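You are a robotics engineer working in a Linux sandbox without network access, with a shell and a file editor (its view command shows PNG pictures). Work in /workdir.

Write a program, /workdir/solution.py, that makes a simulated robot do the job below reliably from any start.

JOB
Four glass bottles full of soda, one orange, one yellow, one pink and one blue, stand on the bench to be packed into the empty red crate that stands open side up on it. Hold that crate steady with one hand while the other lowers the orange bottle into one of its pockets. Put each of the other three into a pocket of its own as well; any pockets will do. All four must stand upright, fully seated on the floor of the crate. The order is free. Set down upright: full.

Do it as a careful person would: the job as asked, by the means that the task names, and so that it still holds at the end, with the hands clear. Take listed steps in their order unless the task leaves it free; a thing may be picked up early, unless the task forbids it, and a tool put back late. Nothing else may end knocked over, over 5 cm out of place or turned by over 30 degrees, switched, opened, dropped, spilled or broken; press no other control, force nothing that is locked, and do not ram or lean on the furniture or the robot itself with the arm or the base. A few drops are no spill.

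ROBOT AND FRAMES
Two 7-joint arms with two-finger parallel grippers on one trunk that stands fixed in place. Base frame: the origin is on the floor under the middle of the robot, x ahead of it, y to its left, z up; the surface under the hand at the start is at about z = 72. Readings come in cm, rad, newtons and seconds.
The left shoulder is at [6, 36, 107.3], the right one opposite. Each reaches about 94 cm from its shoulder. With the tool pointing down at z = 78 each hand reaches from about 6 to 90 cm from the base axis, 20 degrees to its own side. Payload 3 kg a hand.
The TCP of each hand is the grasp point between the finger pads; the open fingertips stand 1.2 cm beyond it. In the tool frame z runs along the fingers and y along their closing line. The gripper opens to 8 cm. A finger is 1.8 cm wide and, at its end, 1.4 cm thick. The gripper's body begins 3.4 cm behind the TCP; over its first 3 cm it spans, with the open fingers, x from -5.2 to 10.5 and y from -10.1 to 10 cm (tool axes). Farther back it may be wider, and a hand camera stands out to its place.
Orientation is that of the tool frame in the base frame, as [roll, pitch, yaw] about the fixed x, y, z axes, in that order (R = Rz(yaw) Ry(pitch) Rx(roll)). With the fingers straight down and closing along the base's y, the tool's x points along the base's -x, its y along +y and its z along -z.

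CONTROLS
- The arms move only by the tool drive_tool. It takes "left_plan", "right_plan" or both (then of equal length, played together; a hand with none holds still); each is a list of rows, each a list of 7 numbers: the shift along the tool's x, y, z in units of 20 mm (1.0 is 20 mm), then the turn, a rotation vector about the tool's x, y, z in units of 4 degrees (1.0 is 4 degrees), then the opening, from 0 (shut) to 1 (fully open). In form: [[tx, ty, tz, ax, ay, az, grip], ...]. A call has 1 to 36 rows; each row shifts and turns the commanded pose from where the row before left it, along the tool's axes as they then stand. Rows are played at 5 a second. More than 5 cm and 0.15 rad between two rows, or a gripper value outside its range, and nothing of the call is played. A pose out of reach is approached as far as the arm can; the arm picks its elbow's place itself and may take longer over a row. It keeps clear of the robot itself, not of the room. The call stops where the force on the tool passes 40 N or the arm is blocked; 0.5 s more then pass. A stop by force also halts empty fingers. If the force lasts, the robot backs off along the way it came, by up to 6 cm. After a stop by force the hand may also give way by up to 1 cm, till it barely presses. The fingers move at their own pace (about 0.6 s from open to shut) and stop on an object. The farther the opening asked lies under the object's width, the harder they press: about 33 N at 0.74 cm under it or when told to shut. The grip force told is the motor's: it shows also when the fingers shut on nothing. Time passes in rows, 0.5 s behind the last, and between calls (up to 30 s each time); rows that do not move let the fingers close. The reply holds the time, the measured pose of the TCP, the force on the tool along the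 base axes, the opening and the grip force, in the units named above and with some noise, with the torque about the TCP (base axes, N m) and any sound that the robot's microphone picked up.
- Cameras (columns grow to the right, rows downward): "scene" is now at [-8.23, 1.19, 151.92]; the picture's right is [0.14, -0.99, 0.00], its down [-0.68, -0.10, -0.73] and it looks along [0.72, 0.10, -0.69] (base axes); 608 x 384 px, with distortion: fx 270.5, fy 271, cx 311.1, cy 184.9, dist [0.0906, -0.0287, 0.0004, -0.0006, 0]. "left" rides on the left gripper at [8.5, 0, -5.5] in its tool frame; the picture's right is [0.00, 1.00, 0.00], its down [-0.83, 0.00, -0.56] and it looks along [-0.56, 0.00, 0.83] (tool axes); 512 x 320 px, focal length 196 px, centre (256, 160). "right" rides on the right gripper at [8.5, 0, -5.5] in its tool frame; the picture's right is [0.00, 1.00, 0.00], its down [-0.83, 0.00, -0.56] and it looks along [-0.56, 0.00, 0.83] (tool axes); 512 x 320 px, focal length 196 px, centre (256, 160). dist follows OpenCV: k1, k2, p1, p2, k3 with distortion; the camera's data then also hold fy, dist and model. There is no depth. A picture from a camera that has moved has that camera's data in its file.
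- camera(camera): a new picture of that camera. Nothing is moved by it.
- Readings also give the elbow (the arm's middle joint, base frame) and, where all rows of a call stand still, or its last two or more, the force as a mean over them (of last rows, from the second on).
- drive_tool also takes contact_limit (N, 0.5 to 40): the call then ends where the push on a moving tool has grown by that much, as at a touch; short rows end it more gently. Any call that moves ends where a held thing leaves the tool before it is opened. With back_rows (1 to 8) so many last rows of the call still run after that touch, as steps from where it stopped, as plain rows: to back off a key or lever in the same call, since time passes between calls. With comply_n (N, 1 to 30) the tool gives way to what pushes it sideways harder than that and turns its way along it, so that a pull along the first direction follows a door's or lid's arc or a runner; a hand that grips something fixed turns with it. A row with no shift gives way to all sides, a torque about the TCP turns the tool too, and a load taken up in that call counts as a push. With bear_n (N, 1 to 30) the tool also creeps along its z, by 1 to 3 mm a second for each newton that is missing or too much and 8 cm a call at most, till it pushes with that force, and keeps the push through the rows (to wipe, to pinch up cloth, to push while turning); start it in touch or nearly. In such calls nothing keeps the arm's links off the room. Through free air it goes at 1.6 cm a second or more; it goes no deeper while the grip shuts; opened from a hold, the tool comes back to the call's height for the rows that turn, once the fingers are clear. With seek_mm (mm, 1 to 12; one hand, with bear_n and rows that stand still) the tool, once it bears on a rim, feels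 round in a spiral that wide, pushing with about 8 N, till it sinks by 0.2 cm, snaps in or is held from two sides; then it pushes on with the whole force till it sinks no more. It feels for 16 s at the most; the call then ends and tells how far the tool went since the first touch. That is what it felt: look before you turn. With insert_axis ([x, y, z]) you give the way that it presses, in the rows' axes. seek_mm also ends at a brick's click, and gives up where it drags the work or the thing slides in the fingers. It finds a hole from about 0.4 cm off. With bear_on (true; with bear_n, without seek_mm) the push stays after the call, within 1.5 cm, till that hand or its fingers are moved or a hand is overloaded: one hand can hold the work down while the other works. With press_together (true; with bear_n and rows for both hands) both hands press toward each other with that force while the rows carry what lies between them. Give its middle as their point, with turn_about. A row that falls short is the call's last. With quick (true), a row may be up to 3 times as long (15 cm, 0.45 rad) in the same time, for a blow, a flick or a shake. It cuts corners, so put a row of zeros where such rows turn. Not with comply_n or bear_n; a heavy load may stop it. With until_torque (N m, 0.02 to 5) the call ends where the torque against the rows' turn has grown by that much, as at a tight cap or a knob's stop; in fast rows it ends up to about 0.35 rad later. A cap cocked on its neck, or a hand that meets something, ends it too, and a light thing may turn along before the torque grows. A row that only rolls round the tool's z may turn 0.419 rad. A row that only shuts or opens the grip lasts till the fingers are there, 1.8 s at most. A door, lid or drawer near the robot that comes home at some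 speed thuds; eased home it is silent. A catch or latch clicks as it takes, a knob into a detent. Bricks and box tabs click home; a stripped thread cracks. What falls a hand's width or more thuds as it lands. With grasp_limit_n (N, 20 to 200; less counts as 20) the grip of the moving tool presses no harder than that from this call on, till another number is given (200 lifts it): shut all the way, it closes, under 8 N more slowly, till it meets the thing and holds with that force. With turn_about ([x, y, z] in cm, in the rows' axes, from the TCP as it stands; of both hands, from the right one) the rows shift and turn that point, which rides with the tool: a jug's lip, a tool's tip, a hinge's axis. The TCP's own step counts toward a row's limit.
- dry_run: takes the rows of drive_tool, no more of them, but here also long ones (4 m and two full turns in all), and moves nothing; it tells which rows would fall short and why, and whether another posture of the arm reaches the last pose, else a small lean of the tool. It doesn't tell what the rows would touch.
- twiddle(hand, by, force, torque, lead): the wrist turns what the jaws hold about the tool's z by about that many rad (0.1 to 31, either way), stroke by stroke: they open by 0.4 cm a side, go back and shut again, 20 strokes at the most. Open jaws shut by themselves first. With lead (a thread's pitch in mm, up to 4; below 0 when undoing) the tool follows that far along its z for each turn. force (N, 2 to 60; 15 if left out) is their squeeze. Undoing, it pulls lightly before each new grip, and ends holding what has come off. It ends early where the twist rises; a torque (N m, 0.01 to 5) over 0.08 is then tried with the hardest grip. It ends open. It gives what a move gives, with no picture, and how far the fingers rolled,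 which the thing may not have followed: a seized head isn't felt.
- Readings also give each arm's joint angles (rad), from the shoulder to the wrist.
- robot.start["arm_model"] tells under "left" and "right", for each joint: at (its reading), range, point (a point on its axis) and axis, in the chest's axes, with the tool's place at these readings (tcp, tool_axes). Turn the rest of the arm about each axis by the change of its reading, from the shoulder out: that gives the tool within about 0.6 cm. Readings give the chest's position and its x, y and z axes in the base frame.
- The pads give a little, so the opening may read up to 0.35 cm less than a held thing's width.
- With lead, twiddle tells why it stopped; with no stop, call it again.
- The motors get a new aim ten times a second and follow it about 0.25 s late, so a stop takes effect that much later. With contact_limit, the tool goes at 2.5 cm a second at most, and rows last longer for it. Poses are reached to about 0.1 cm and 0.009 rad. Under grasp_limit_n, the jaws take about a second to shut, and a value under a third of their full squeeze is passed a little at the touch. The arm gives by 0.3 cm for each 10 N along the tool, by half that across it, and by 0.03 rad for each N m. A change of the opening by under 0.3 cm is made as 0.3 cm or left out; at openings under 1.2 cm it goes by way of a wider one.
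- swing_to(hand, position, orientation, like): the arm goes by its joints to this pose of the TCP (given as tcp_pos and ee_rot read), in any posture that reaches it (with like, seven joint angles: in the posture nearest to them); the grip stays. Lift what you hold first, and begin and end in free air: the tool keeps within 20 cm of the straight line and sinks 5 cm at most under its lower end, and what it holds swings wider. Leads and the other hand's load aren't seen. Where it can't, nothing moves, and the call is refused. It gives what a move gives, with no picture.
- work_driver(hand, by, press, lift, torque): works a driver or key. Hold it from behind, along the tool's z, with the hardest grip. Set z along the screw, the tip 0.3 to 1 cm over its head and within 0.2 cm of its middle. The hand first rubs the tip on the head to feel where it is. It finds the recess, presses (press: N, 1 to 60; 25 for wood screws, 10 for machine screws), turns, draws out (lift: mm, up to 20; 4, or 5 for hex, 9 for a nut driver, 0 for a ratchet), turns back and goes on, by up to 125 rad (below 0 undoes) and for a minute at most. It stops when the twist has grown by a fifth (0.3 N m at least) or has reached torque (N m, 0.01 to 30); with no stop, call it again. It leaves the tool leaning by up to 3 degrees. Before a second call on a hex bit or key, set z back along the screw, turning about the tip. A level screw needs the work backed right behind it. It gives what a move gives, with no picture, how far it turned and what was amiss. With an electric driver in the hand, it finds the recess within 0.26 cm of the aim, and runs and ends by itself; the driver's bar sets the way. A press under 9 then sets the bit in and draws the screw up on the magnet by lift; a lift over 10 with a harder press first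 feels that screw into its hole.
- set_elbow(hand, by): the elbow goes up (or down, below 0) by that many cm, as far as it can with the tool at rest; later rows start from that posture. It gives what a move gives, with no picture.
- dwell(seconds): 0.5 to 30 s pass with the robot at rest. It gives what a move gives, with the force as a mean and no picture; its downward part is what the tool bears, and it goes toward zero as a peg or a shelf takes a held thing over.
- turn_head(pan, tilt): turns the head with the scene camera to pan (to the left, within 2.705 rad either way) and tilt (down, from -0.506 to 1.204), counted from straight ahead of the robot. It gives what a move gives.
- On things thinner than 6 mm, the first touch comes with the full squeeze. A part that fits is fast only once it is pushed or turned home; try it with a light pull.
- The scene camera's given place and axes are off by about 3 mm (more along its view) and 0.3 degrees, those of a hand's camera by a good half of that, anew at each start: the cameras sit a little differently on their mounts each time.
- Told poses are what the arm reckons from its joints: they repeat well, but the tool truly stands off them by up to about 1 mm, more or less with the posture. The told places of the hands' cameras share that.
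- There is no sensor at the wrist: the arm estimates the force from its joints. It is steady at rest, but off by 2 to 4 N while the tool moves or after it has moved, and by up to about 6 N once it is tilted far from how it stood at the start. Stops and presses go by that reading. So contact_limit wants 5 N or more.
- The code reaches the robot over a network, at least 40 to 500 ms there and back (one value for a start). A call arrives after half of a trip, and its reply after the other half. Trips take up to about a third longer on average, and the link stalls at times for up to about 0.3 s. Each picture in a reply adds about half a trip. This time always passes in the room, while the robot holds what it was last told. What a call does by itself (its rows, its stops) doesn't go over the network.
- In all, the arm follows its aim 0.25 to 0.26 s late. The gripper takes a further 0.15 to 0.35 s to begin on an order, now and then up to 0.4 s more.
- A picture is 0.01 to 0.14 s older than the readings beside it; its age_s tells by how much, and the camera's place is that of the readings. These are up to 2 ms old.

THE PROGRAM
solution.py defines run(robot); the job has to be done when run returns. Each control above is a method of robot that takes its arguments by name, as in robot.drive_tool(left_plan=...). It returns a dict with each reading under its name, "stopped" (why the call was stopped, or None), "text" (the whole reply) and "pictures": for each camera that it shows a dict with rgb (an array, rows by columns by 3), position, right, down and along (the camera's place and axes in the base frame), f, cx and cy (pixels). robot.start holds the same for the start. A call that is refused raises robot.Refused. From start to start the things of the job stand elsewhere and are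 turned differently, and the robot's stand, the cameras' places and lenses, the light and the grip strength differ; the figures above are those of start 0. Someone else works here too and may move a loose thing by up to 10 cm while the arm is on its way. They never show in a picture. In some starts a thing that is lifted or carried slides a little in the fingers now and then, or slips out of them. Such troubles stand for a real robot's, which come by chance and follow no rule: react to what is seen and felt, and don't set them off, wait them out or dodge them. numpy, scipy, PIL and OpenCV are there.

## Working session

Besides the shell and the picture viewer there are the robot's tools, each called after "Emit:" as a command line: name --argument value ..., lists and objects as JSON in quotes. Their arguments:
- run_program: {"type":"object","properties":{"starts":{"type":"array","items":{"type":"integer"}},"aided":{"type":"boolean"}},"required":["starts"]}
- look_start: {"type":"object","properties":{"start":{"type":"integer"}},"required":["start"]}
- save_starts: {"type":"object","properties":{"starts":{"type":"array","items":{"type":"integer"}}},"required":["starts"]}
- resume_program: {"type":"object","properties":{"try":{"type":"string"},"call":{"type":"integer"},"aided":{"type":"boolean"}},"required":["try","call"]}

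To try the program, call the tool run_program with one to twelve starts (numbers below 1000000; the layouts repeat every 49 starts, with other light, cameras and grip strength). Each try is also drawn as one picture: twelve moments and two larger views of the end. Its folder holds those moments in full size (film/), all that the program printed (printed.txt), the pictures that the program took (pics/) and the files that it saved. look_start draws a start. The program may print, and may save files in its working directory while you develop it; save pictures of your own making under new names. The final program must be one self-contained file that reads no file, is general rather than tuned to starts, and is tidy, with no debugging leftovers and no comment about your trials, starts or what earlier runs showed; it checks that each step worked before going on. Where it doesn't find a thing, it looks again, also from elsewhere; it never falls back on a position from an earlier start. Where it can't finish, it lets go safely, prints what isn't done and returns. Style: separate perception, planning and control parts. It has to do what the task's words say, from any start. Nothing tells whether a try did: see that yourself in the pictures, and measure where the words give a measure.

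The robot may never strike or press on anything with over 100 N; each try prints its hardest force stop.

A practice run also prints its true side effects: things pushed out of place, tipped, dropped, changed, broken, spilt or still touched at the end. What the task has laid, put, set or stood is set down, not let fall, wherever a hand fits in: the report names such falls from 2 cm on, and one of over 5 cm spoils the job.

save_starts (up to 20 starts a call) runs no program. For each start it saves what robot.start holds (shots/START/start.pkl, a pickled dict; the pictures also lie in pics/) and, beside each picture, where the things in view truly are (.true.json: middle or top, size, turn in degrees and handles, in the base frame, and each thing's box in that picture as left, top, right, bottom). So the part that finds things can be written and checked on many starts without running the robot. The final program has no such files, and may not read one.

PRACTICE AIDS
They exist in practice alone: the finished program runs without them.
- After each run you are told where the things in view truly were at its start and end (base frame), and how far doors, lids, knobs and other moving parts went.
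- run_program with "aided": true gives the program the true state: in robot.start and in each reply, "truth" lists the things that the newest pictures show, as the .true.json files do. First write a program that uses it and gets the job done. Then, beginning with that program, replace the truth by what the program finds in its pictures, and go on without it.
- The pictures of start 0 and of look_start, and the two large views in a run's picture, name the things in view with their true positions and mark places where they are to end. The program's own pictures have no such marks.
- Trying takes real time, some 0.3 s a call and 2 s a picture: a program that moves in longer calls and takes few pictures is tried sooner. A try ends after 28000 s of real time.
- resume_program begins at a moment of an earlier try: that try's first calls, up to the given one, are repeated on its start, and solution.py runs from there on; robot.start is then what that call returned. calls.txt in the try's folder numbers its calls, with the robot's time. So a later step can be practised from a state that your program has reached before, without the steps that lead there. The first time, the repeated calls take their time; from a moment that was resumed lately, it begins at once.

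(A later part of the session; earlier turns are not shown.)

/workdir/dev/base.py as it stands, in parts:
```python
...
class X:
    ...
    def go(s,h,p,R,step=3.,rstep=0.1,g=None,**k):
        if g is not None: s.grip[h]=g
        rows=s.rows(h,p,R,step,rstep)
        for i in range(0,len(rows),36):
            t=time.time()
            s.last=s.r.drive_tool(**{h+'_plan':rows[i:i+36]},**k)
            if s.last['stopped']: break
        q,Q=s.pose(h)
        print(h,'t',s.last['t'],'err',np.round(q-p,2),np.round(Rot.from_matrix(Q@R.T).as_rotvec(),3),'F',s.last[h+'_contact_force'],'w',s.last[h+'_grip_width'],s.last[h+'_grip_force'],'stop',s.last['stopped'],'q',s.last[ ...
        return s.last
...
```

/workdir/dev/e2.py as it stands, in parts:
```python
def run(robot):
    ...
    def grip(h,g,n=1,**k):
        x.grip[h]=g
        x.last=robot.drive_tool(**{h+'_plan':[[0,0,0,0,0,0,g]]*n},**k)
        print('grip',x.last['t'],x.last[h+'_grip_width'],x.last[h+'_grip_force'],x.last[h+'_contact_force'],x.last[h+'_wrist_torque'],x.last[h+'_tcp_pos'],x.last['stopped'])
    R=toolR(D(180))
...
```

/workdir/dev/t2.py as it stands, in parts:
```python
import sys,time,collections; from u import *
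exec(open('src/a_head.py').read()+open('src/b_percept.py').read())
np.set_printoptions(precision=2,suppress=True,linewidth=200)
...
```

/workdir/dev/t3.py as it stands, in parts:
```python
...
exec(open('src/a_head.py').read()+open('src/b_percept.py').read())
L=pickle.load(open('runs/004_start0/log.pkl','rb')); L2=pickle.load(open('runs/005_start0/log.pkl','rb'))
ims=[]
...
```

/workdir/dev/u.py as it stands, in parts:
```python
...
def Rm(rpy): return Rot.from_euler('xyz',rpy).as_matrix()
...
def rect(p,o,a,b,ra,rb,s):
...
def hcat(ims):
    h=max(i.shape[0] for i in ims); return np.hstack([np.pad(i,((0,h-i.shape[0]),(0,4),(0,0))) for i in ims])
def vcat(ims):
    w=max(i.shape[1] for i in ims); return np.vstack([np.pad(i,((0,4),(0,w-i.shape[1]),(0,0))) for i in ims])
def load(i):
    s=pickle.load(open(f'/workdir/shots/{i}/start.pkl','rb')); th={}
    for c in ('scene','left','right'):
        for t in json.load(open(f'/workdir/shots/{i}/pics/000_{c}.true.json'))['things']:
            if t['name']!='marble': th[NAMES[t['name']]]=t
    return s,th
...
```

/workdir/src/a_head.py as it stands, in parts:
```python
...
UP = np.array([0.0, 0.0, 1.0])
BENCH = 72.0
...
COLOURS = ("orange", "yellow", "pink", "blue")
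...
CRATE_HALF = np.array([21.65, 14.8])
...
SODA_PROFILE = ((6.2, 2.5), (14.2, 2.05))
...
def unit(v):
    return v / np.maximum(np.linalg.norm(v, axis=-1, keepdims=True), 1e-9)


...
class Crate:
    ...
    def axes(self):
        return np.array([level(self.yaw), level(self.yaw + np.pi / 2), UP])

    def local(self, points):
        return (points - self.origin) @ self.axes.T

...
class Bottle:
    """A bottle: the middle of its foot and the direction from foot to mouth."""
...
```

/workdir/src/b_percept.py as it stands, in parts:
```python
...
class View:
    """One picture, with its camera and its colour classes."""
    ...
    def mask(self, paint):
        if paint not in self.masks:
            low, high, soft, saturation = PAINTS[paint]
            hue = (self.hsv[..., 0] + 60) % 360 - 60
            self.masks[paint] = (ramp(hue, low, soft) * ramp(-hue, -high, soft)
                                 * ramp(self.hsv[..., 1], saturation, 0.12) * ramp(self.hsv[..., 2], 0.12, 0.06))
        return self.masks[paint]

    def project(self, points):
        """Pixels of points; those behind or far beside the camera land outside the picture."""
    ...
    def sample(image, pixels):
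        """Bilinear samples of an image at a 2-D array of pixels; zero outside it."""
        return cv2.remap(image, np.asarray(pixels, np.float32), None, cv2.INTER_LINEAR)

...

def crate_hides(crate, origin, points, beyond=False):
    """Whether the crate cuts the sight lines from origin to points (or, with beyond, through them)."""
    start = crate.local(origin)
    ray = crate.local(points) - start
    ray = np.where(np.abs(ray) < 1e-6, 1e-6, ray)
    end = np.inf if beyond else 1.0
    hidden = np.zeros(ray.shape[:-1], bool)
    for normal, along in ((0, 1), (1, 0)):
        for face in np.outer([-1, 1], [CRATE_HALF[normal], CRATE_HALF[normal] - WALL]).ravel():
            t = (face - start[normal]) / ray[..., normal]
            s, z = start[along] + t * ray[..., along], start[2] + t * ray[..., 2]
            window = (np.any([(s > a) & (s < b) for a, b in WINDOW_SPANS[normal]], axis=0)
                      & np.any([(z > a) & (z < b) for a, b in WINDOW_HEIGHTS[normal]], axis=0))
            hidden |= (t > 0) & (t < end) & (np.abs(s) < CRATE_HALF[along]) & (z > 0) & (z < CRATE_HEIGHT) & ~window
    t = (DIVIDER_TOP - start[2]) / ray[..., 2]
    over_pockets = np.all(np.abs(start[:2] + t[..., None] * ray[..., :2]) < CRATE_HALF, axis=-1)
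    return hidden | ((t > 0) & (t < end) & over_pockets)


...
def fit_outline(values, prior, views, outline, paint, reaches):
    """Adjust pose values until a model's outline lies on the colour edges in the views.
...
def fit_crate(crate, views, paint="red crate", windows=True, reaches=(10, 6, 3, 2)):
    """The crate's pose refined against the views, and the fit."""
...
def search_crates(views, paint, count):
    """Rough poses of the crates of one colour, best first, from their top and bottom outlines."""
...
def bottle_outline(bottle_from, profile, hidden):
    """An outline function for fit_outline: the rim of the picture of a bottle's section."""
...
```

View /workdir/v/a.png

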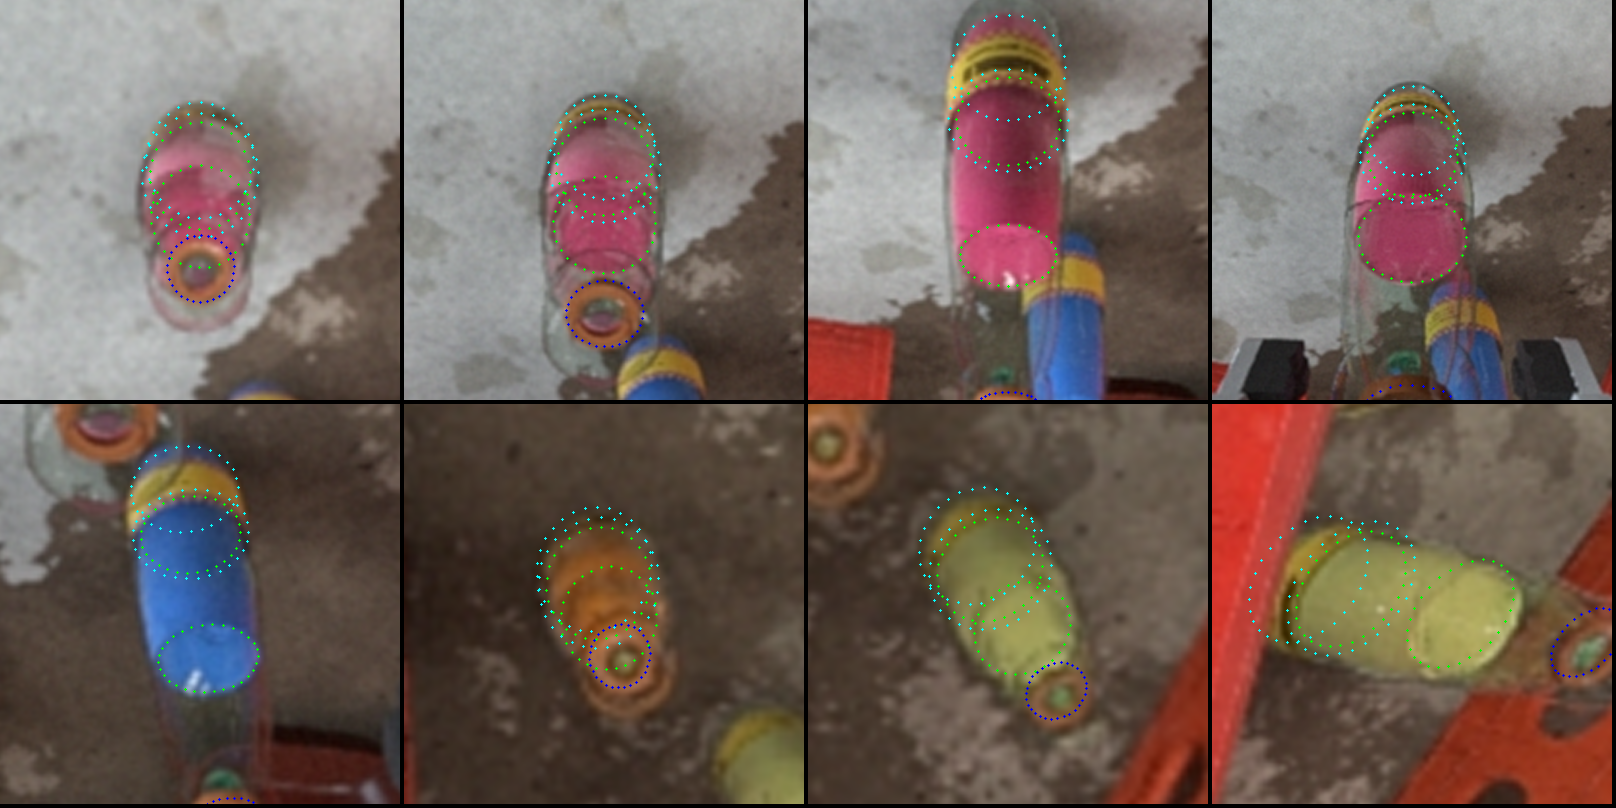

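```bash
cd /workdir; sed -i 's/^SODA_PROFILE = .*/SODA_PROFILE = ((6.2, 2.5), (10.5, 2.42), (14.2, 2.05))/' src/a_head.py
python3 - <<'E'
p='src/b_percept.py'; s=open(p).read()
s=s.replace('''def crate_hides(crate, origin, points, beyond=False):
    """Whether the crate cuts the sight lines from origin to points (or, with beyond, through them)."""''','''def crate_hides(crate, origin, points, beyond=False, windows=True):
    """Whether the crate cuts the sight lines from origin to points (or, with beyond, through them)."""''')
s=s.replace("window = (np.any([(s > a)","window = (windows & np.any([(s > a)")
s+='''def hidden_by_crates(crate, neighbours):
    """A test of which points the crates hide from a view."""
    def hidden(view, points):
        return np.any([crate_hides(each, view.origin, points, windows=each is crate)
                       for each in [crate, *neighbours]], axis=0)
    return hidden


def soda_evidence(feet, axes, colour, views, hidden):
    """For many guessed bottles: how well the views show a soda column of that colour there."""
    column = feet[:, None] + np.linspace(7.5, 13.5, 4)[:, None] * axes[:, None]
    total, seen = 0.0, 0.5
    for view in views:
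        ray = unit(column - view.origin)
        across = unit(np.cross(axes[:, None], ray))
        along = np.cross(ray, across)
        inside = np.concatenate([column + s * across for s in (-1.3, 0.0, 1.3)], axis=1)
        outside = np.concatenate([column - 4.2 * across, column + 4.2 * across,
                                  column[:, -1:] + 0.7 * axes[:, None] + 3.6 * along[:, -1:]], axis=1)
        pixels = view.project(inside)
        visible = view.sample(view.usable, pixels) * ~hidden(view, inside)
        around = view.sample(view.mask(colour), view.project(outside)).mean(axis=1, keepdims=True)
        total = total + np.mean(visible * (view.sample(view.mask(colour), pixels) - around), axis=1)
        seen = seen + visible.mean(axis=1)
    return total / seen


def search_bottle(colour, views, crates, hidden, count=3):
    """The likeliest places of a bottle that stands on the bench, each with its evidence."""
    cells = np.stack(np.meshgrid(np.arange(22.0, 100.0), np.arange(-75.0, 75.0), [BENCH], indexing="ij"),
                     axis=-1)[:, :, 0]
    coloured = np.any([view.sample(view.mask(colour), view.project(cells + 11 * UP)) > 0.5 for view in views], axis=0)
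    free = np.all([np.any(np.abs(crate.local(cells)[..., :2]) > CRATE_HALF + 1.5, axis=-1) for crate in crates], axis=0)
    feet, found = cells[coloured & free], []
    if len(feet):
        evidence = soda_evidence(feet, np.tile(UP, (len(feet), 1)), colour, views, hidden)
        while len(found) < count and evidence.max() > 0.15:
            best = int(np.argmax(evidence))
            found.append((Bottle(feet[best]), float(evidence[best])))
            evidence[np.linalg.norm(feet - feet[best], axis=1) < 6] = 0.0
    return found


def fit_standing_bottle(bottle, colour, views, hidden, reaches=(8, 4, 2)):
    """A standing bottle's place refined against the views, and the fit."""
    def bottle_from(values):
        return Bottle(np.array([*values, bottle.foot[2]]))

    fit = fit_outline(bottle.foot[:2], [2.0, 2.0], views, bottle_outline(bottle_from, SODA_PROFILE, hidden),
                      colour, reaches)
    return bottle_from(fit.values), fit


'''
open(p,'w').write(s)
E
cat > dev/t4.py <<'E'
import sys,time; from u import *
exec(open('src/a_head.py').read()+open('src/b_percept.py').read())
np.set_printoptions(precision=2,suppress=True,linewidth=200)
W={}
for i in range(0,49):
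    s,th=load(i); t0=time.time()
    views=[View(p) for p in s['pictures'].values()]
    T=th['crate']; o=f'{i} '
    cs=[fit_crate(c,views)[0] for c,_ in search_crates(views,'red crate',2)]+[fit_crate(c,views,'orange crate',False)[0] for c,_ in search_crates(views,'orange crate',1)]
    cs.sort(key=lambda c:abs(c.y)); W[i]=[(c.x,c.y,c.yaw) for c in cs]
    o+=f"{cs[0].x-T['centre'][0]:.1f} {cs[0].y-T['centre'][1]:.1f} "
    hid=hidden_by_crates(cs[0],cs[1:])
    for n in COLOURS:
        o+='|| '
        for b,ev in search_bottle(n,views,cs,hid):
            b2,f=fit_standing_bottle(b,n,views,hid,(4,2)); e=b2.foot[:2]-th[n]['centre'][:2]
            o+=(f"T{ev:.2f} s{f.support:.2f} e{np.linalg.norm(e):.1f} " if np.linalg.norm(e)<3 else f"F{ev:.2f} s{f.support:.2f} ")
    print(o)
pickle.dump(W,open('dev/crates.pkl','wb'))
E
python3 dev/t4.py
```

```text
0 0.0 0.1 || T0.78 s0.66 e0.1 F0.23 s0.15 F0.22 s0.21 || T0.80 s0.73 e0.4 F0.26 s0.31 || T0.79 s0.58 e0.3 || T0.80 s0.96 e0.2 F0.33 s0.34 F0.23 s0.26 
1 0.1 -0.1 || T0.82 s0.73 e0.2 F0.25 s0.35 F0.24 s0.17 || T0.83 s0.76 e0.2 F0.29 s0.34 F0.21 s0.14 || T0.79 s0.67 e0.2 F0.18 s0.04 || T0.50 s0.62 e0.6 F0.37 s0.16 
2 -0.2 -0.0 || T0.80 s0.73 e0.5 F0.51 s0.44 || T0.72 s0.76 e0.3 || T0.84 s0.64 e0.3 || T0.83 s0.79 e0.2 F0.26 s0.11 F0.19 s0.08 
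3 -0.1 -0.3 || T0.80 s0.59 e0.6 F0.28 s0.22 F0.22 s0.41 || T0.66 s0.70 e0.6 F0.27 s0.28 || T0.75 s0.74 e0.3 || T0.58 s0.64 e0.4 F0.25 s0.17 F0.17 s0.15 
4 0.1 -0.0 || T0.83 s0.63 e0.6 F0.17 s0.16 || T0.78 s0.73 e0.5 F0.20 s0.09 F0.19 s0.22 || T0.68 s0.52 e0.4 || T0.74 s0.59 e0.6 
5 -0.1 0.1 || T0.85 s0.64 e0.3 F0.24 s0.29 F0.21 s0.17 || T0.80 s0.78 e0.1 F0.28 s0.19 F0.16 s0.13 || T0.75 s0.81 e0.1 F0.15 s0.07 || T0.68 s0.51 e0.1 F0.34 s0.24 F0.30 s0.23 
6 0.1 -0.2 || T0.84 s0.63 e0.3 F0.29 s0.28 || T0.83 s0.65 e0.4 F0.39 s0.19 F0.38 s0.19 || T0.78 s0.63 e0.4 || T0.73 s0.77 e0.2 F0.20 s0.28 F0.19 s0.13 
7 -0.3 -0.0 || T0.76 s0.48 e0.6 F0.47 s0.24 F0.34 s0.13 || T0.46 s0.45 e0.0 || T0.57 s0.57 e0.3 F0.15 s0.21 || T0.44 s0.28 e0.3 F0.40 s0.29 F0.25 s0.20 
8 -0.0 0.2 || T0.85 s0.69 e0.3 F0.19 s0.13 || T0.73 s0.64 e0.3 F0.44 s0.20 F0.26 s0.12 || T0.77 s0.60 e0.2 F0.21 s0.13 || T0.82 s0.77 e0.1 
9 -0.0 0.1 || T0.73 s0.60 e0.5 F0.19 s0.29 || T0.81 s0.86 e0.3 F0.24 s0.27 F0.15 s0.18 || T0.72 s0.50 e0.1 || T0.54 s0.52 e0.5 F0.23 s0.29 
10 -0.0 -0.1 || T0.79 s0.57 e0.4 F0.30 s0.29 || T0.78 s0.83 e0.3 F0.34 s0.27 || T0.78 s0.77 e0.3 || T0.74 s0.61 e0.1 
11 -0.2 -0.0 || T0.80 s0.74 e0.4 F0.24 s0.24 || T0.58 s0.69 e2.4 T0.15 s0.10 e2.4 || T0.80 s0.80 e0.3 F0.17 s0.18 || T0.76 s0.89 e0.3 F0.28 s0.15 F0.22 s0.18 
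12 -0.1 0.1 || T0.67 s0.61 e0.2 F0.21 s0.02 F0.20 s0.17 || T0.82 s0.64 e0.1 F0.22 s0.15 F0.17 s0.19 || T0.79 s0.71 e0.3 F0.23 s0.08 || T0.62 s0.58 e0.5 F0.26 s0.07 
13 -0.0 -0.2 || T0.80 s0.69 e0.0 F0.49 s0.43 F0.27 s0.17 || T0.50 s0.54 e0.2 || T0.75 s0.75 e0.2 || T0.73 s0.81 e0.2 F0.15 s0.21 
14 -0.1 0.1 || T0.83 s0.83 e0.4 F0.24 s0.21 || F0.67 s0.23 T0.61 s0.50 e0.2 || T0.78 s0.71 e0.5 || T0.49 s0.39 e0.4 F0.49 s0.12 
15 0.0 -0.1 || T0.79 s0.57 e1.3 F0.36 s0.13 F0.24 s0.11 || T0.41 s0.36 e0.5 F0.18 s0.04 || T0.66 s0.45 e0.9 || T0.70 s0.43 e0.3 F0.42 s0.27 F0.32 s0.33 
16 -0.3 -0.3 || T0.79 s0.49 e0.3 F0.17 s0.16 || T0.79 s0.50 e0.2 F0.56 s0.33 || T0.75 s0.77 e0.2 || T0.66 s0.61 e0.5 F0.37 s0.19 
17 -0.1 -0.3 || T0.85 s0.74 e1.1 F0.26 s0.22 || T0.80 s0.81 e0.6 F0.32 s0.45 F0.20 s0.17 || T0.85 s0.80 e0.2 || T0.77 s0.86 e0.3 F0.35 s0.26 F0.21 s0.16 
18 -0.3 0.2 || T0.76 s0.67 e0.5 F0.17 s0.01 || T0.80 s0.90 e0.4 F0.21 s0.37 F0.18 s0.20 || T0.86 s0.96 e0.4 F0.24 s0.12 || T0.68 s0.67 e0.1 F0.41 s0.28 F0.35 s0.35 
19 0.1 -0.1 || T0.77 s0.56 e0.3 F0.34 s0.21 F0.33 s0.42 || T0.68 s0.80 e0.2 F0.42 s0.13 || T0.80 s0.87 e0.3 || T0.75 s0.73 e0.2 F0.29 s0.16 F0.28 s0.22 
20 0.2 0.2 || T0.80 s0.75 e0.4 || T0.78 s0.76 e0.3 F0.38 s0.28 || T0.75 s0.69 e0.5 || T0.79 s0.84 e0.2 F0.26 s0.15 F0.17 s0.25 
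21 -0.0 -0.2 || T0.67 s0.46 e0.3 F0.16 s0.11 || T0.78 s0.82 e0.1 F0.29 s0.19 || T0.72 s0.56 e0.5 || T0.67 s0.57 e0.7 F0.35 s0.45 F0.27 s0.32 
22 0.1 -0.0 || T0.81 s0.64 e0.4 F0.29 s0.40 || T0.86 s0.57 e0.3 F0.20 s0.24 || T0.73 s0.64 e0.2 || T0.62 s0.30 e1.3 F0.32 s0.21 F0.26 s0.25 
23 0.1 0.0 || T0.78 s0.45 e0.1 F0.28 s0.19 F0.19 s0.13 || T0.80 s0.82 e0.1 F0.25 s0.25 F0.15 s0.15 || T0.78 s0.73 e0.1 || T0.59 s0.56 e0.2 F0.29 s0.27 F0.21 s0.27 
24 0.1 -0.1 || T0.79 s0.51 e0.2 F0.23 s0.30 || T0.56 s0.66 e0.1 T0.46 s0.38 e2.6 || T0.77 s0.73 e0.4 || T0.85 s0.82 e0.3 F0.21 s0.16 F0.20 s0.22 
25 -0.1 -0.3 || T0.81 s0.64 e1.0 F0.16 s0.09 || T0.74 s0.59 e0.6 F0.20 s0.15 || T0.81 s0.75 e0.3 || T0.75 s0.92 e0.5 F0.36 s0.24 F0.35 s0.28 
26 -0.2 0.2 || T0.86 s0.58 e0.2 || T0.64 s0.62 e0.8 || T0.77 s0.65 e1.1 F0.23 s0.14 || T0.58 s0.41 e1.4 F0.40 s0.28 F0.25 s0.13 
27 -0.1 0.1 || T0.85 s0.67 e0.4 F0.16 s0.05 F0.16 s0.02 || T0.54 s0.66 e0.4 F0.15 s0.27 || T0.72 s0.55 e0.4 || T0.63 s0.71 e0.3 F0.33 s0.08 F0.21 s0.10 
28 -0.2 -0.1 || T0.74 s0.57 e0.2 F0.53 s0.41 F0.38 s0.22 || T0.70 s0.92 e0.1 F0.32 s0.31 F0.23 s0.29 || T0.71 s0.63 e0.5 || T0.80 s0.95 e0.4 F0.21 s0.15 F0.20 s0.27 
29 0.0 0.2 || T0.79 s0.60 e1.0 F0.33 s0.41 F0.32 s0.25 || T0.63 s0.48 e1.5 T0.36 s0.19 e2.2 || T0.65 s0.63 e0.4 || T0.76 s0.67 e0.5 F0.23 s0.13 
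30 -0.2 -0.2 || T0.85 s0.71 e0.9 F0.24 s0.16 F0.20 s0.03 || T0.78 s0.73 e0.5 F0.27 s0.13 F0.22 s0.11 || T0.78 s0.72 e0.5 F0.26 s0.12 || T0.57 s0.52 e0.4 F0.28 s0.09 
31 0.3 0.3 || T0.82 s0.68 e0.1 F0.33 s0.27 F0.30 s0.33 || T0.61 s0.37 e2.5 F0.37 s0.19 F0.36 s0.24 || T0.67 s0.67 e0.4 || T0.57 s0.67 e0.4 F0.21 s0.26 F0.17 s0.12 
32 -0.3 -0.2 || T0.85 s0.83 e0.3 F0.20 s0.06 || T0.74 s0.79 e0.3 F0.32 s0.41 F0.26 s0.17 || T0.86 s0.90 e0.4 || T0.78 s0.90 e0.4 F0.20 s0.10 F0.19 s0.19 
33 -0.2 0.0 || T0.86 s0.68 e0.2 F0.26 s0.28 F0.16 s0.08 || T0.66 s0.28 e1.9 T0.52 s0.43 e1.2 F0.34 s0.25 || T0.79 s0.63 e0.3 || T0.67 s0.44 e1.1 F0.17 s0.08 F0.15 s0.16 
34 -0.0 -0.2 || T0.86 s0.82 e0.4 F0.20 s0.17 F0.17 s0.14 || T0.64 s0.52 e0.3 || T0.77 s0.90 e0.2 F0.19 s0.13 || T0.53 s0.61 e0.1 F0.25 s0.19 F0.20 s0.03 
35 -0.1 -0.1 || T0.78 s0.68 e0.3 F0.32 s0.19 || T0.78 s0.81 e0.2 F0.49 s0.25 F0.28 s0.32 || T0.85 s0.91 e0.3 || T0.80 s0.84 e0.2 F0.32 s0.26 F0.27 s0.13 
36 -0.0 -0.3 || T0.82 s0.71 e0.4 F0.17 s0.10 F0.17 s0.06 || T0.80 s0.82 e0.4 F0.38 s0.17 || T0.72 s0.68 e0.5 F0.18 s0.15 || T0.48 s0.62 e0.5 F0.16 s0.19 
37 0.1 0.2 || T0.79 s0.71 e0.1 F0.42 s0.40 F0.19 s0.11 || T0.71 s0.71 e0.1 F0.42 s0.16 F0.33 s0.18 || T0.79 s0.55 e0.6 || T0.56 s0.69 e0.1 F0.17 s0.05 
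38 0.1 -0.2 || T0.74 s0.60 e0.3 F0.25 s0.21 || T0.83 s0.69 e0.2 F0.17 s0.28 || T0.82 s0.92 e0.5 || T0.71 s0.78 e0.4 F0.29 s0.33 F0.23 s0.12 
39 -0.1 -0.4 || T0.60 s0.49 e0.1 F0.25 s0.25 || T0.73 s0.72 e0.8 F0.26 s0.32 || T0.77 s0.69 e0.1 || T0.85 s0.96 e0.0 F0.21 s0.12 
40 -0.1 0.0 || T0.79 s0.48 e0.8 F0.26 s0.14 F0.19 s0.16 || T0.70 s0.67 e0.4 F0.22 s0.07 || T0.67 s0.53 e0.2 || T0.58 s0.53 e0.4 F0.31 s0.30 F0.28 s0.18 
41 0.0 0.1 || T0.75 s0.45 e0.2 F0.22 s0.15 F0.20 s0.05 || T0.58 s0.47 e1.4 || T0.60 s0.42 e1.2 || T0.42 s0.29 e1.1 
42 0.1 0.2 || T0.80 s0.57 e0.5 F0.61 s0.42 F0.20 s0.06 || T0.73 s0.74 e0.3 F0.22 s0.16 F0.17 s0.10 || T0.74 s0.68 e0.8 || T0.59 s0.52 e0.3 
43 0.2 -0.1 || T0.84 s0.76 e0.7 || T0.66 s0.63 e0.5 F0.28 s0.33 F0.28 s0.17 || T0.78 s0.76 e1.0 || T0.76 s0.88 e0.6 F0.37 s0.19 F0.31 s0.24 
44 -0.0 -0.2 || T0.81 s0.70 e0.5 || T0.76 s0.53 e1.9 F0.25 s0.15 F0.18 s0.13 || T0.64 s0.46 e0.8 F0.16 s0.14 || T0.80 s0.64 e0.5 F0.36 s0.14 F0.32 s0.29 
45 -0.0 0.0 || T0.85 s0.67 e0.8 F0.24 s0.16 F0.19 s0.18 || T0.63 s0.53 e1.1 F0.48 s0.28 F0.31 s0.15 || T0.68 s0.43 e0.2 F0.18 s0.21 || T0.57 s0.64 e1.3 F0.23 s0.24 
46 0.1 0.1 || T0.69 s0.53 e0.1 F0.24 s0.14 F0.23 s0.12 || T0.72 s0.74 e0.3 F0.36 s0.23 || T0.49 s0.53 e0.3 F0.26 s0.32 F0.21 s0.16 || T0.66 s0.72 e0.1 F0.25 s0.11 F0.24 s0.36 
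47 -0.0 -0.2 || T0.79 s0.63 e0.2 || T0.71 s0.60 e0.1 F0.35 s0.45 || T0.75 s0.72 e0.5 T0.20 s0.20 e2.7 || T0.83 s0.93 e0.3 F0.47 s0.15 
48 -0.2 -0.1 || T0.77 s0.61 e0.5 F0.22 s0.34 || T0.65 s0.45 e0.4 || T0.79 s0.72 e0.1 || T0.80 s0.90 e0.2 F0.18 s0.15 
```

```bash
cd /workdir; cat > dev/m4.py <<'E'
from u import *
s,th=load(0); ims=[]
for z in (86,90,96,101):
    r=[rect(s['pictures'][c],[0,0,z],[0,-1,0],[1,0,0],(-80,35),(70,135),7).astype(float) for c in ('left','right','scene')]
    im=(sum(r)/3).astype(np.uint8); cv2.putText(im,str(z),(40,50),0,1,(0,255,255),2); ims.append(im)
cv2.imwrite('v/a.png',vcat([hcat(ims[:2]),hcat(ims[2:])]))
for f in ('runs/004_start0/log.pkl','runs/005_start0/log.pkl'):
  seen=set()
  for e in pickle.load(open(f,'rb')):
    for h,sg in (('left',1),('right',-1)):
        r=e[4]; p=np.array(r[h+'_tcp_pos']); key=tuple(np.round(p/3))
        if key in seen: continue
        seen.add(key)
        R=Rm(r[h+'_ee_rot']); S=np.array([6,36*sg,107.3]); E=np.array(r[h+'_elbow']); q=r[h+'_joint angles']
        e7=Rot.from_rotvec(R[:,2]*q[6]*sg).apply(R[:,0]); W=p-20.7*R[:,2]+8.8*e7
        n=(W-S)/np.linalg.norm(W-S); up=np.array([0,0,1])-n*n[2]; up/=np.linalg.norm(up); out=np.cross(up,n)*sg
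        print(h,p,'az_in %.0f swivel_out %.0f d %.1f |EW| %.1f'%(-sg*np.degrees(np.arctan2(n[1],n[0])),np.degrees(np.arctan2((E-S)@out,(E-S)@up)),np.linalg.norm(W-S),np.linalg.norm(W-E)))
E
python3 dev/m4.py
```

```text
left [ 45.71  29.05 136.89] az_in 10 swivel_out -2 d 59.4 |EW| 39.2
right [ 44.99 -35.01 136.99] az_in 1 swivel_out 4 d 58.8 |EW| 39.3
left [ 59.44   7.83 127.98] az_in 28 swivel_out 4 d 66.2 |EW| 39.2
left [ 62.06   7.79 117.95] az_in 23 swivel_out 8 d 69.0 |EW| 39.3
left [ 59.46   7.82 118.02] az_in 28 swivel_out 4 d 60.4 |EW| 39.3
left [ 59.5    4.37 104.06] az_in 30 swivel_out 6 d 56.2 |EW| 39.2
left [59.48  4.35 95.96] az_in 30 swivel_out 8 d 54.3 |EW| 39.3
left [ 59.32   4.41 125.  ] az_in 30 swivel_out 7 d 65.5 |EW| 39.3
right [ 48.04 -28.04 114.92] az_in 11 swivel_out 0 d 44.3 |EW| 39.2
right [ 47.99 -28.05 102.05] az_in 11 swivel_out 0 d 37.3 |EW| 39.3
right [ 38.05 -27.95 102.05] az_in 40 swivel_out -78 d 21.4 |EW| 39.2
right [ 45.08 -28.   134.95] az_in -15 swivel_out 1 d 51.3 |EW| 39.3
left [ 5.007e+01 -4.000e-02  1.279e+02] az_in 39 swivel_out 2 d 63.5 |EW| 39.3
left [ 45.69  29.02 136.91] az_in 10 swivel_out -2 d 59.4 |EW| 39.2
right [ 48.02 -27.96  92.59] az_in 11 swivel_out 0 d 34.5 |EW| 39.2
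right [ 47.95 -28.    95.01] az_in 11 swivel_out 0 d 35.0 |EW| 39.3
right [ 48.02 -27.82 132.08] az_in 11 swivel_out -0 d 56.8 |EW| 39.3
left [ 47.96   5.01 125.04] az_in 24 swivel_out 6 d 47.2 |EW| 39.3
left [ 45.04  34.96 136.98] az_in 1 swivel_out 1 d 58.8 |EW| 39.3
right [ 54.91   6.47 131.89] az_in 41 swivel_out 157 d 71.9 |EW| 39.3
right [ 55.85  10.98 112.89] az_in 42 swivel_out 12 d 65.4 |EW| 39.3
right [55.98 11.1  99.89] az_in 42 swivel_out 12 d 61.4 |EW| 39.2
right [ 56.7   11.1  103.13] az_in 42 swivel_out 12 d 62.7 |EW| 39.3
right [56.02 11.13 93.49] az_in 42 swivel_out 13 d 60.3 |EW| 39.3
right [ 38.77  -3.38 115.14] az_in 42 swivel_out -11 d 42.5 |EW| 39.3
right [ 38.81  -3.41 105.94] az_in 43 swivel_out -8 d 37.8 |EW| 39.3
right [ 38.8   -3.43 124.94] az_in 41 swivel_out -12 d 48.8 |EW| 39.3
```

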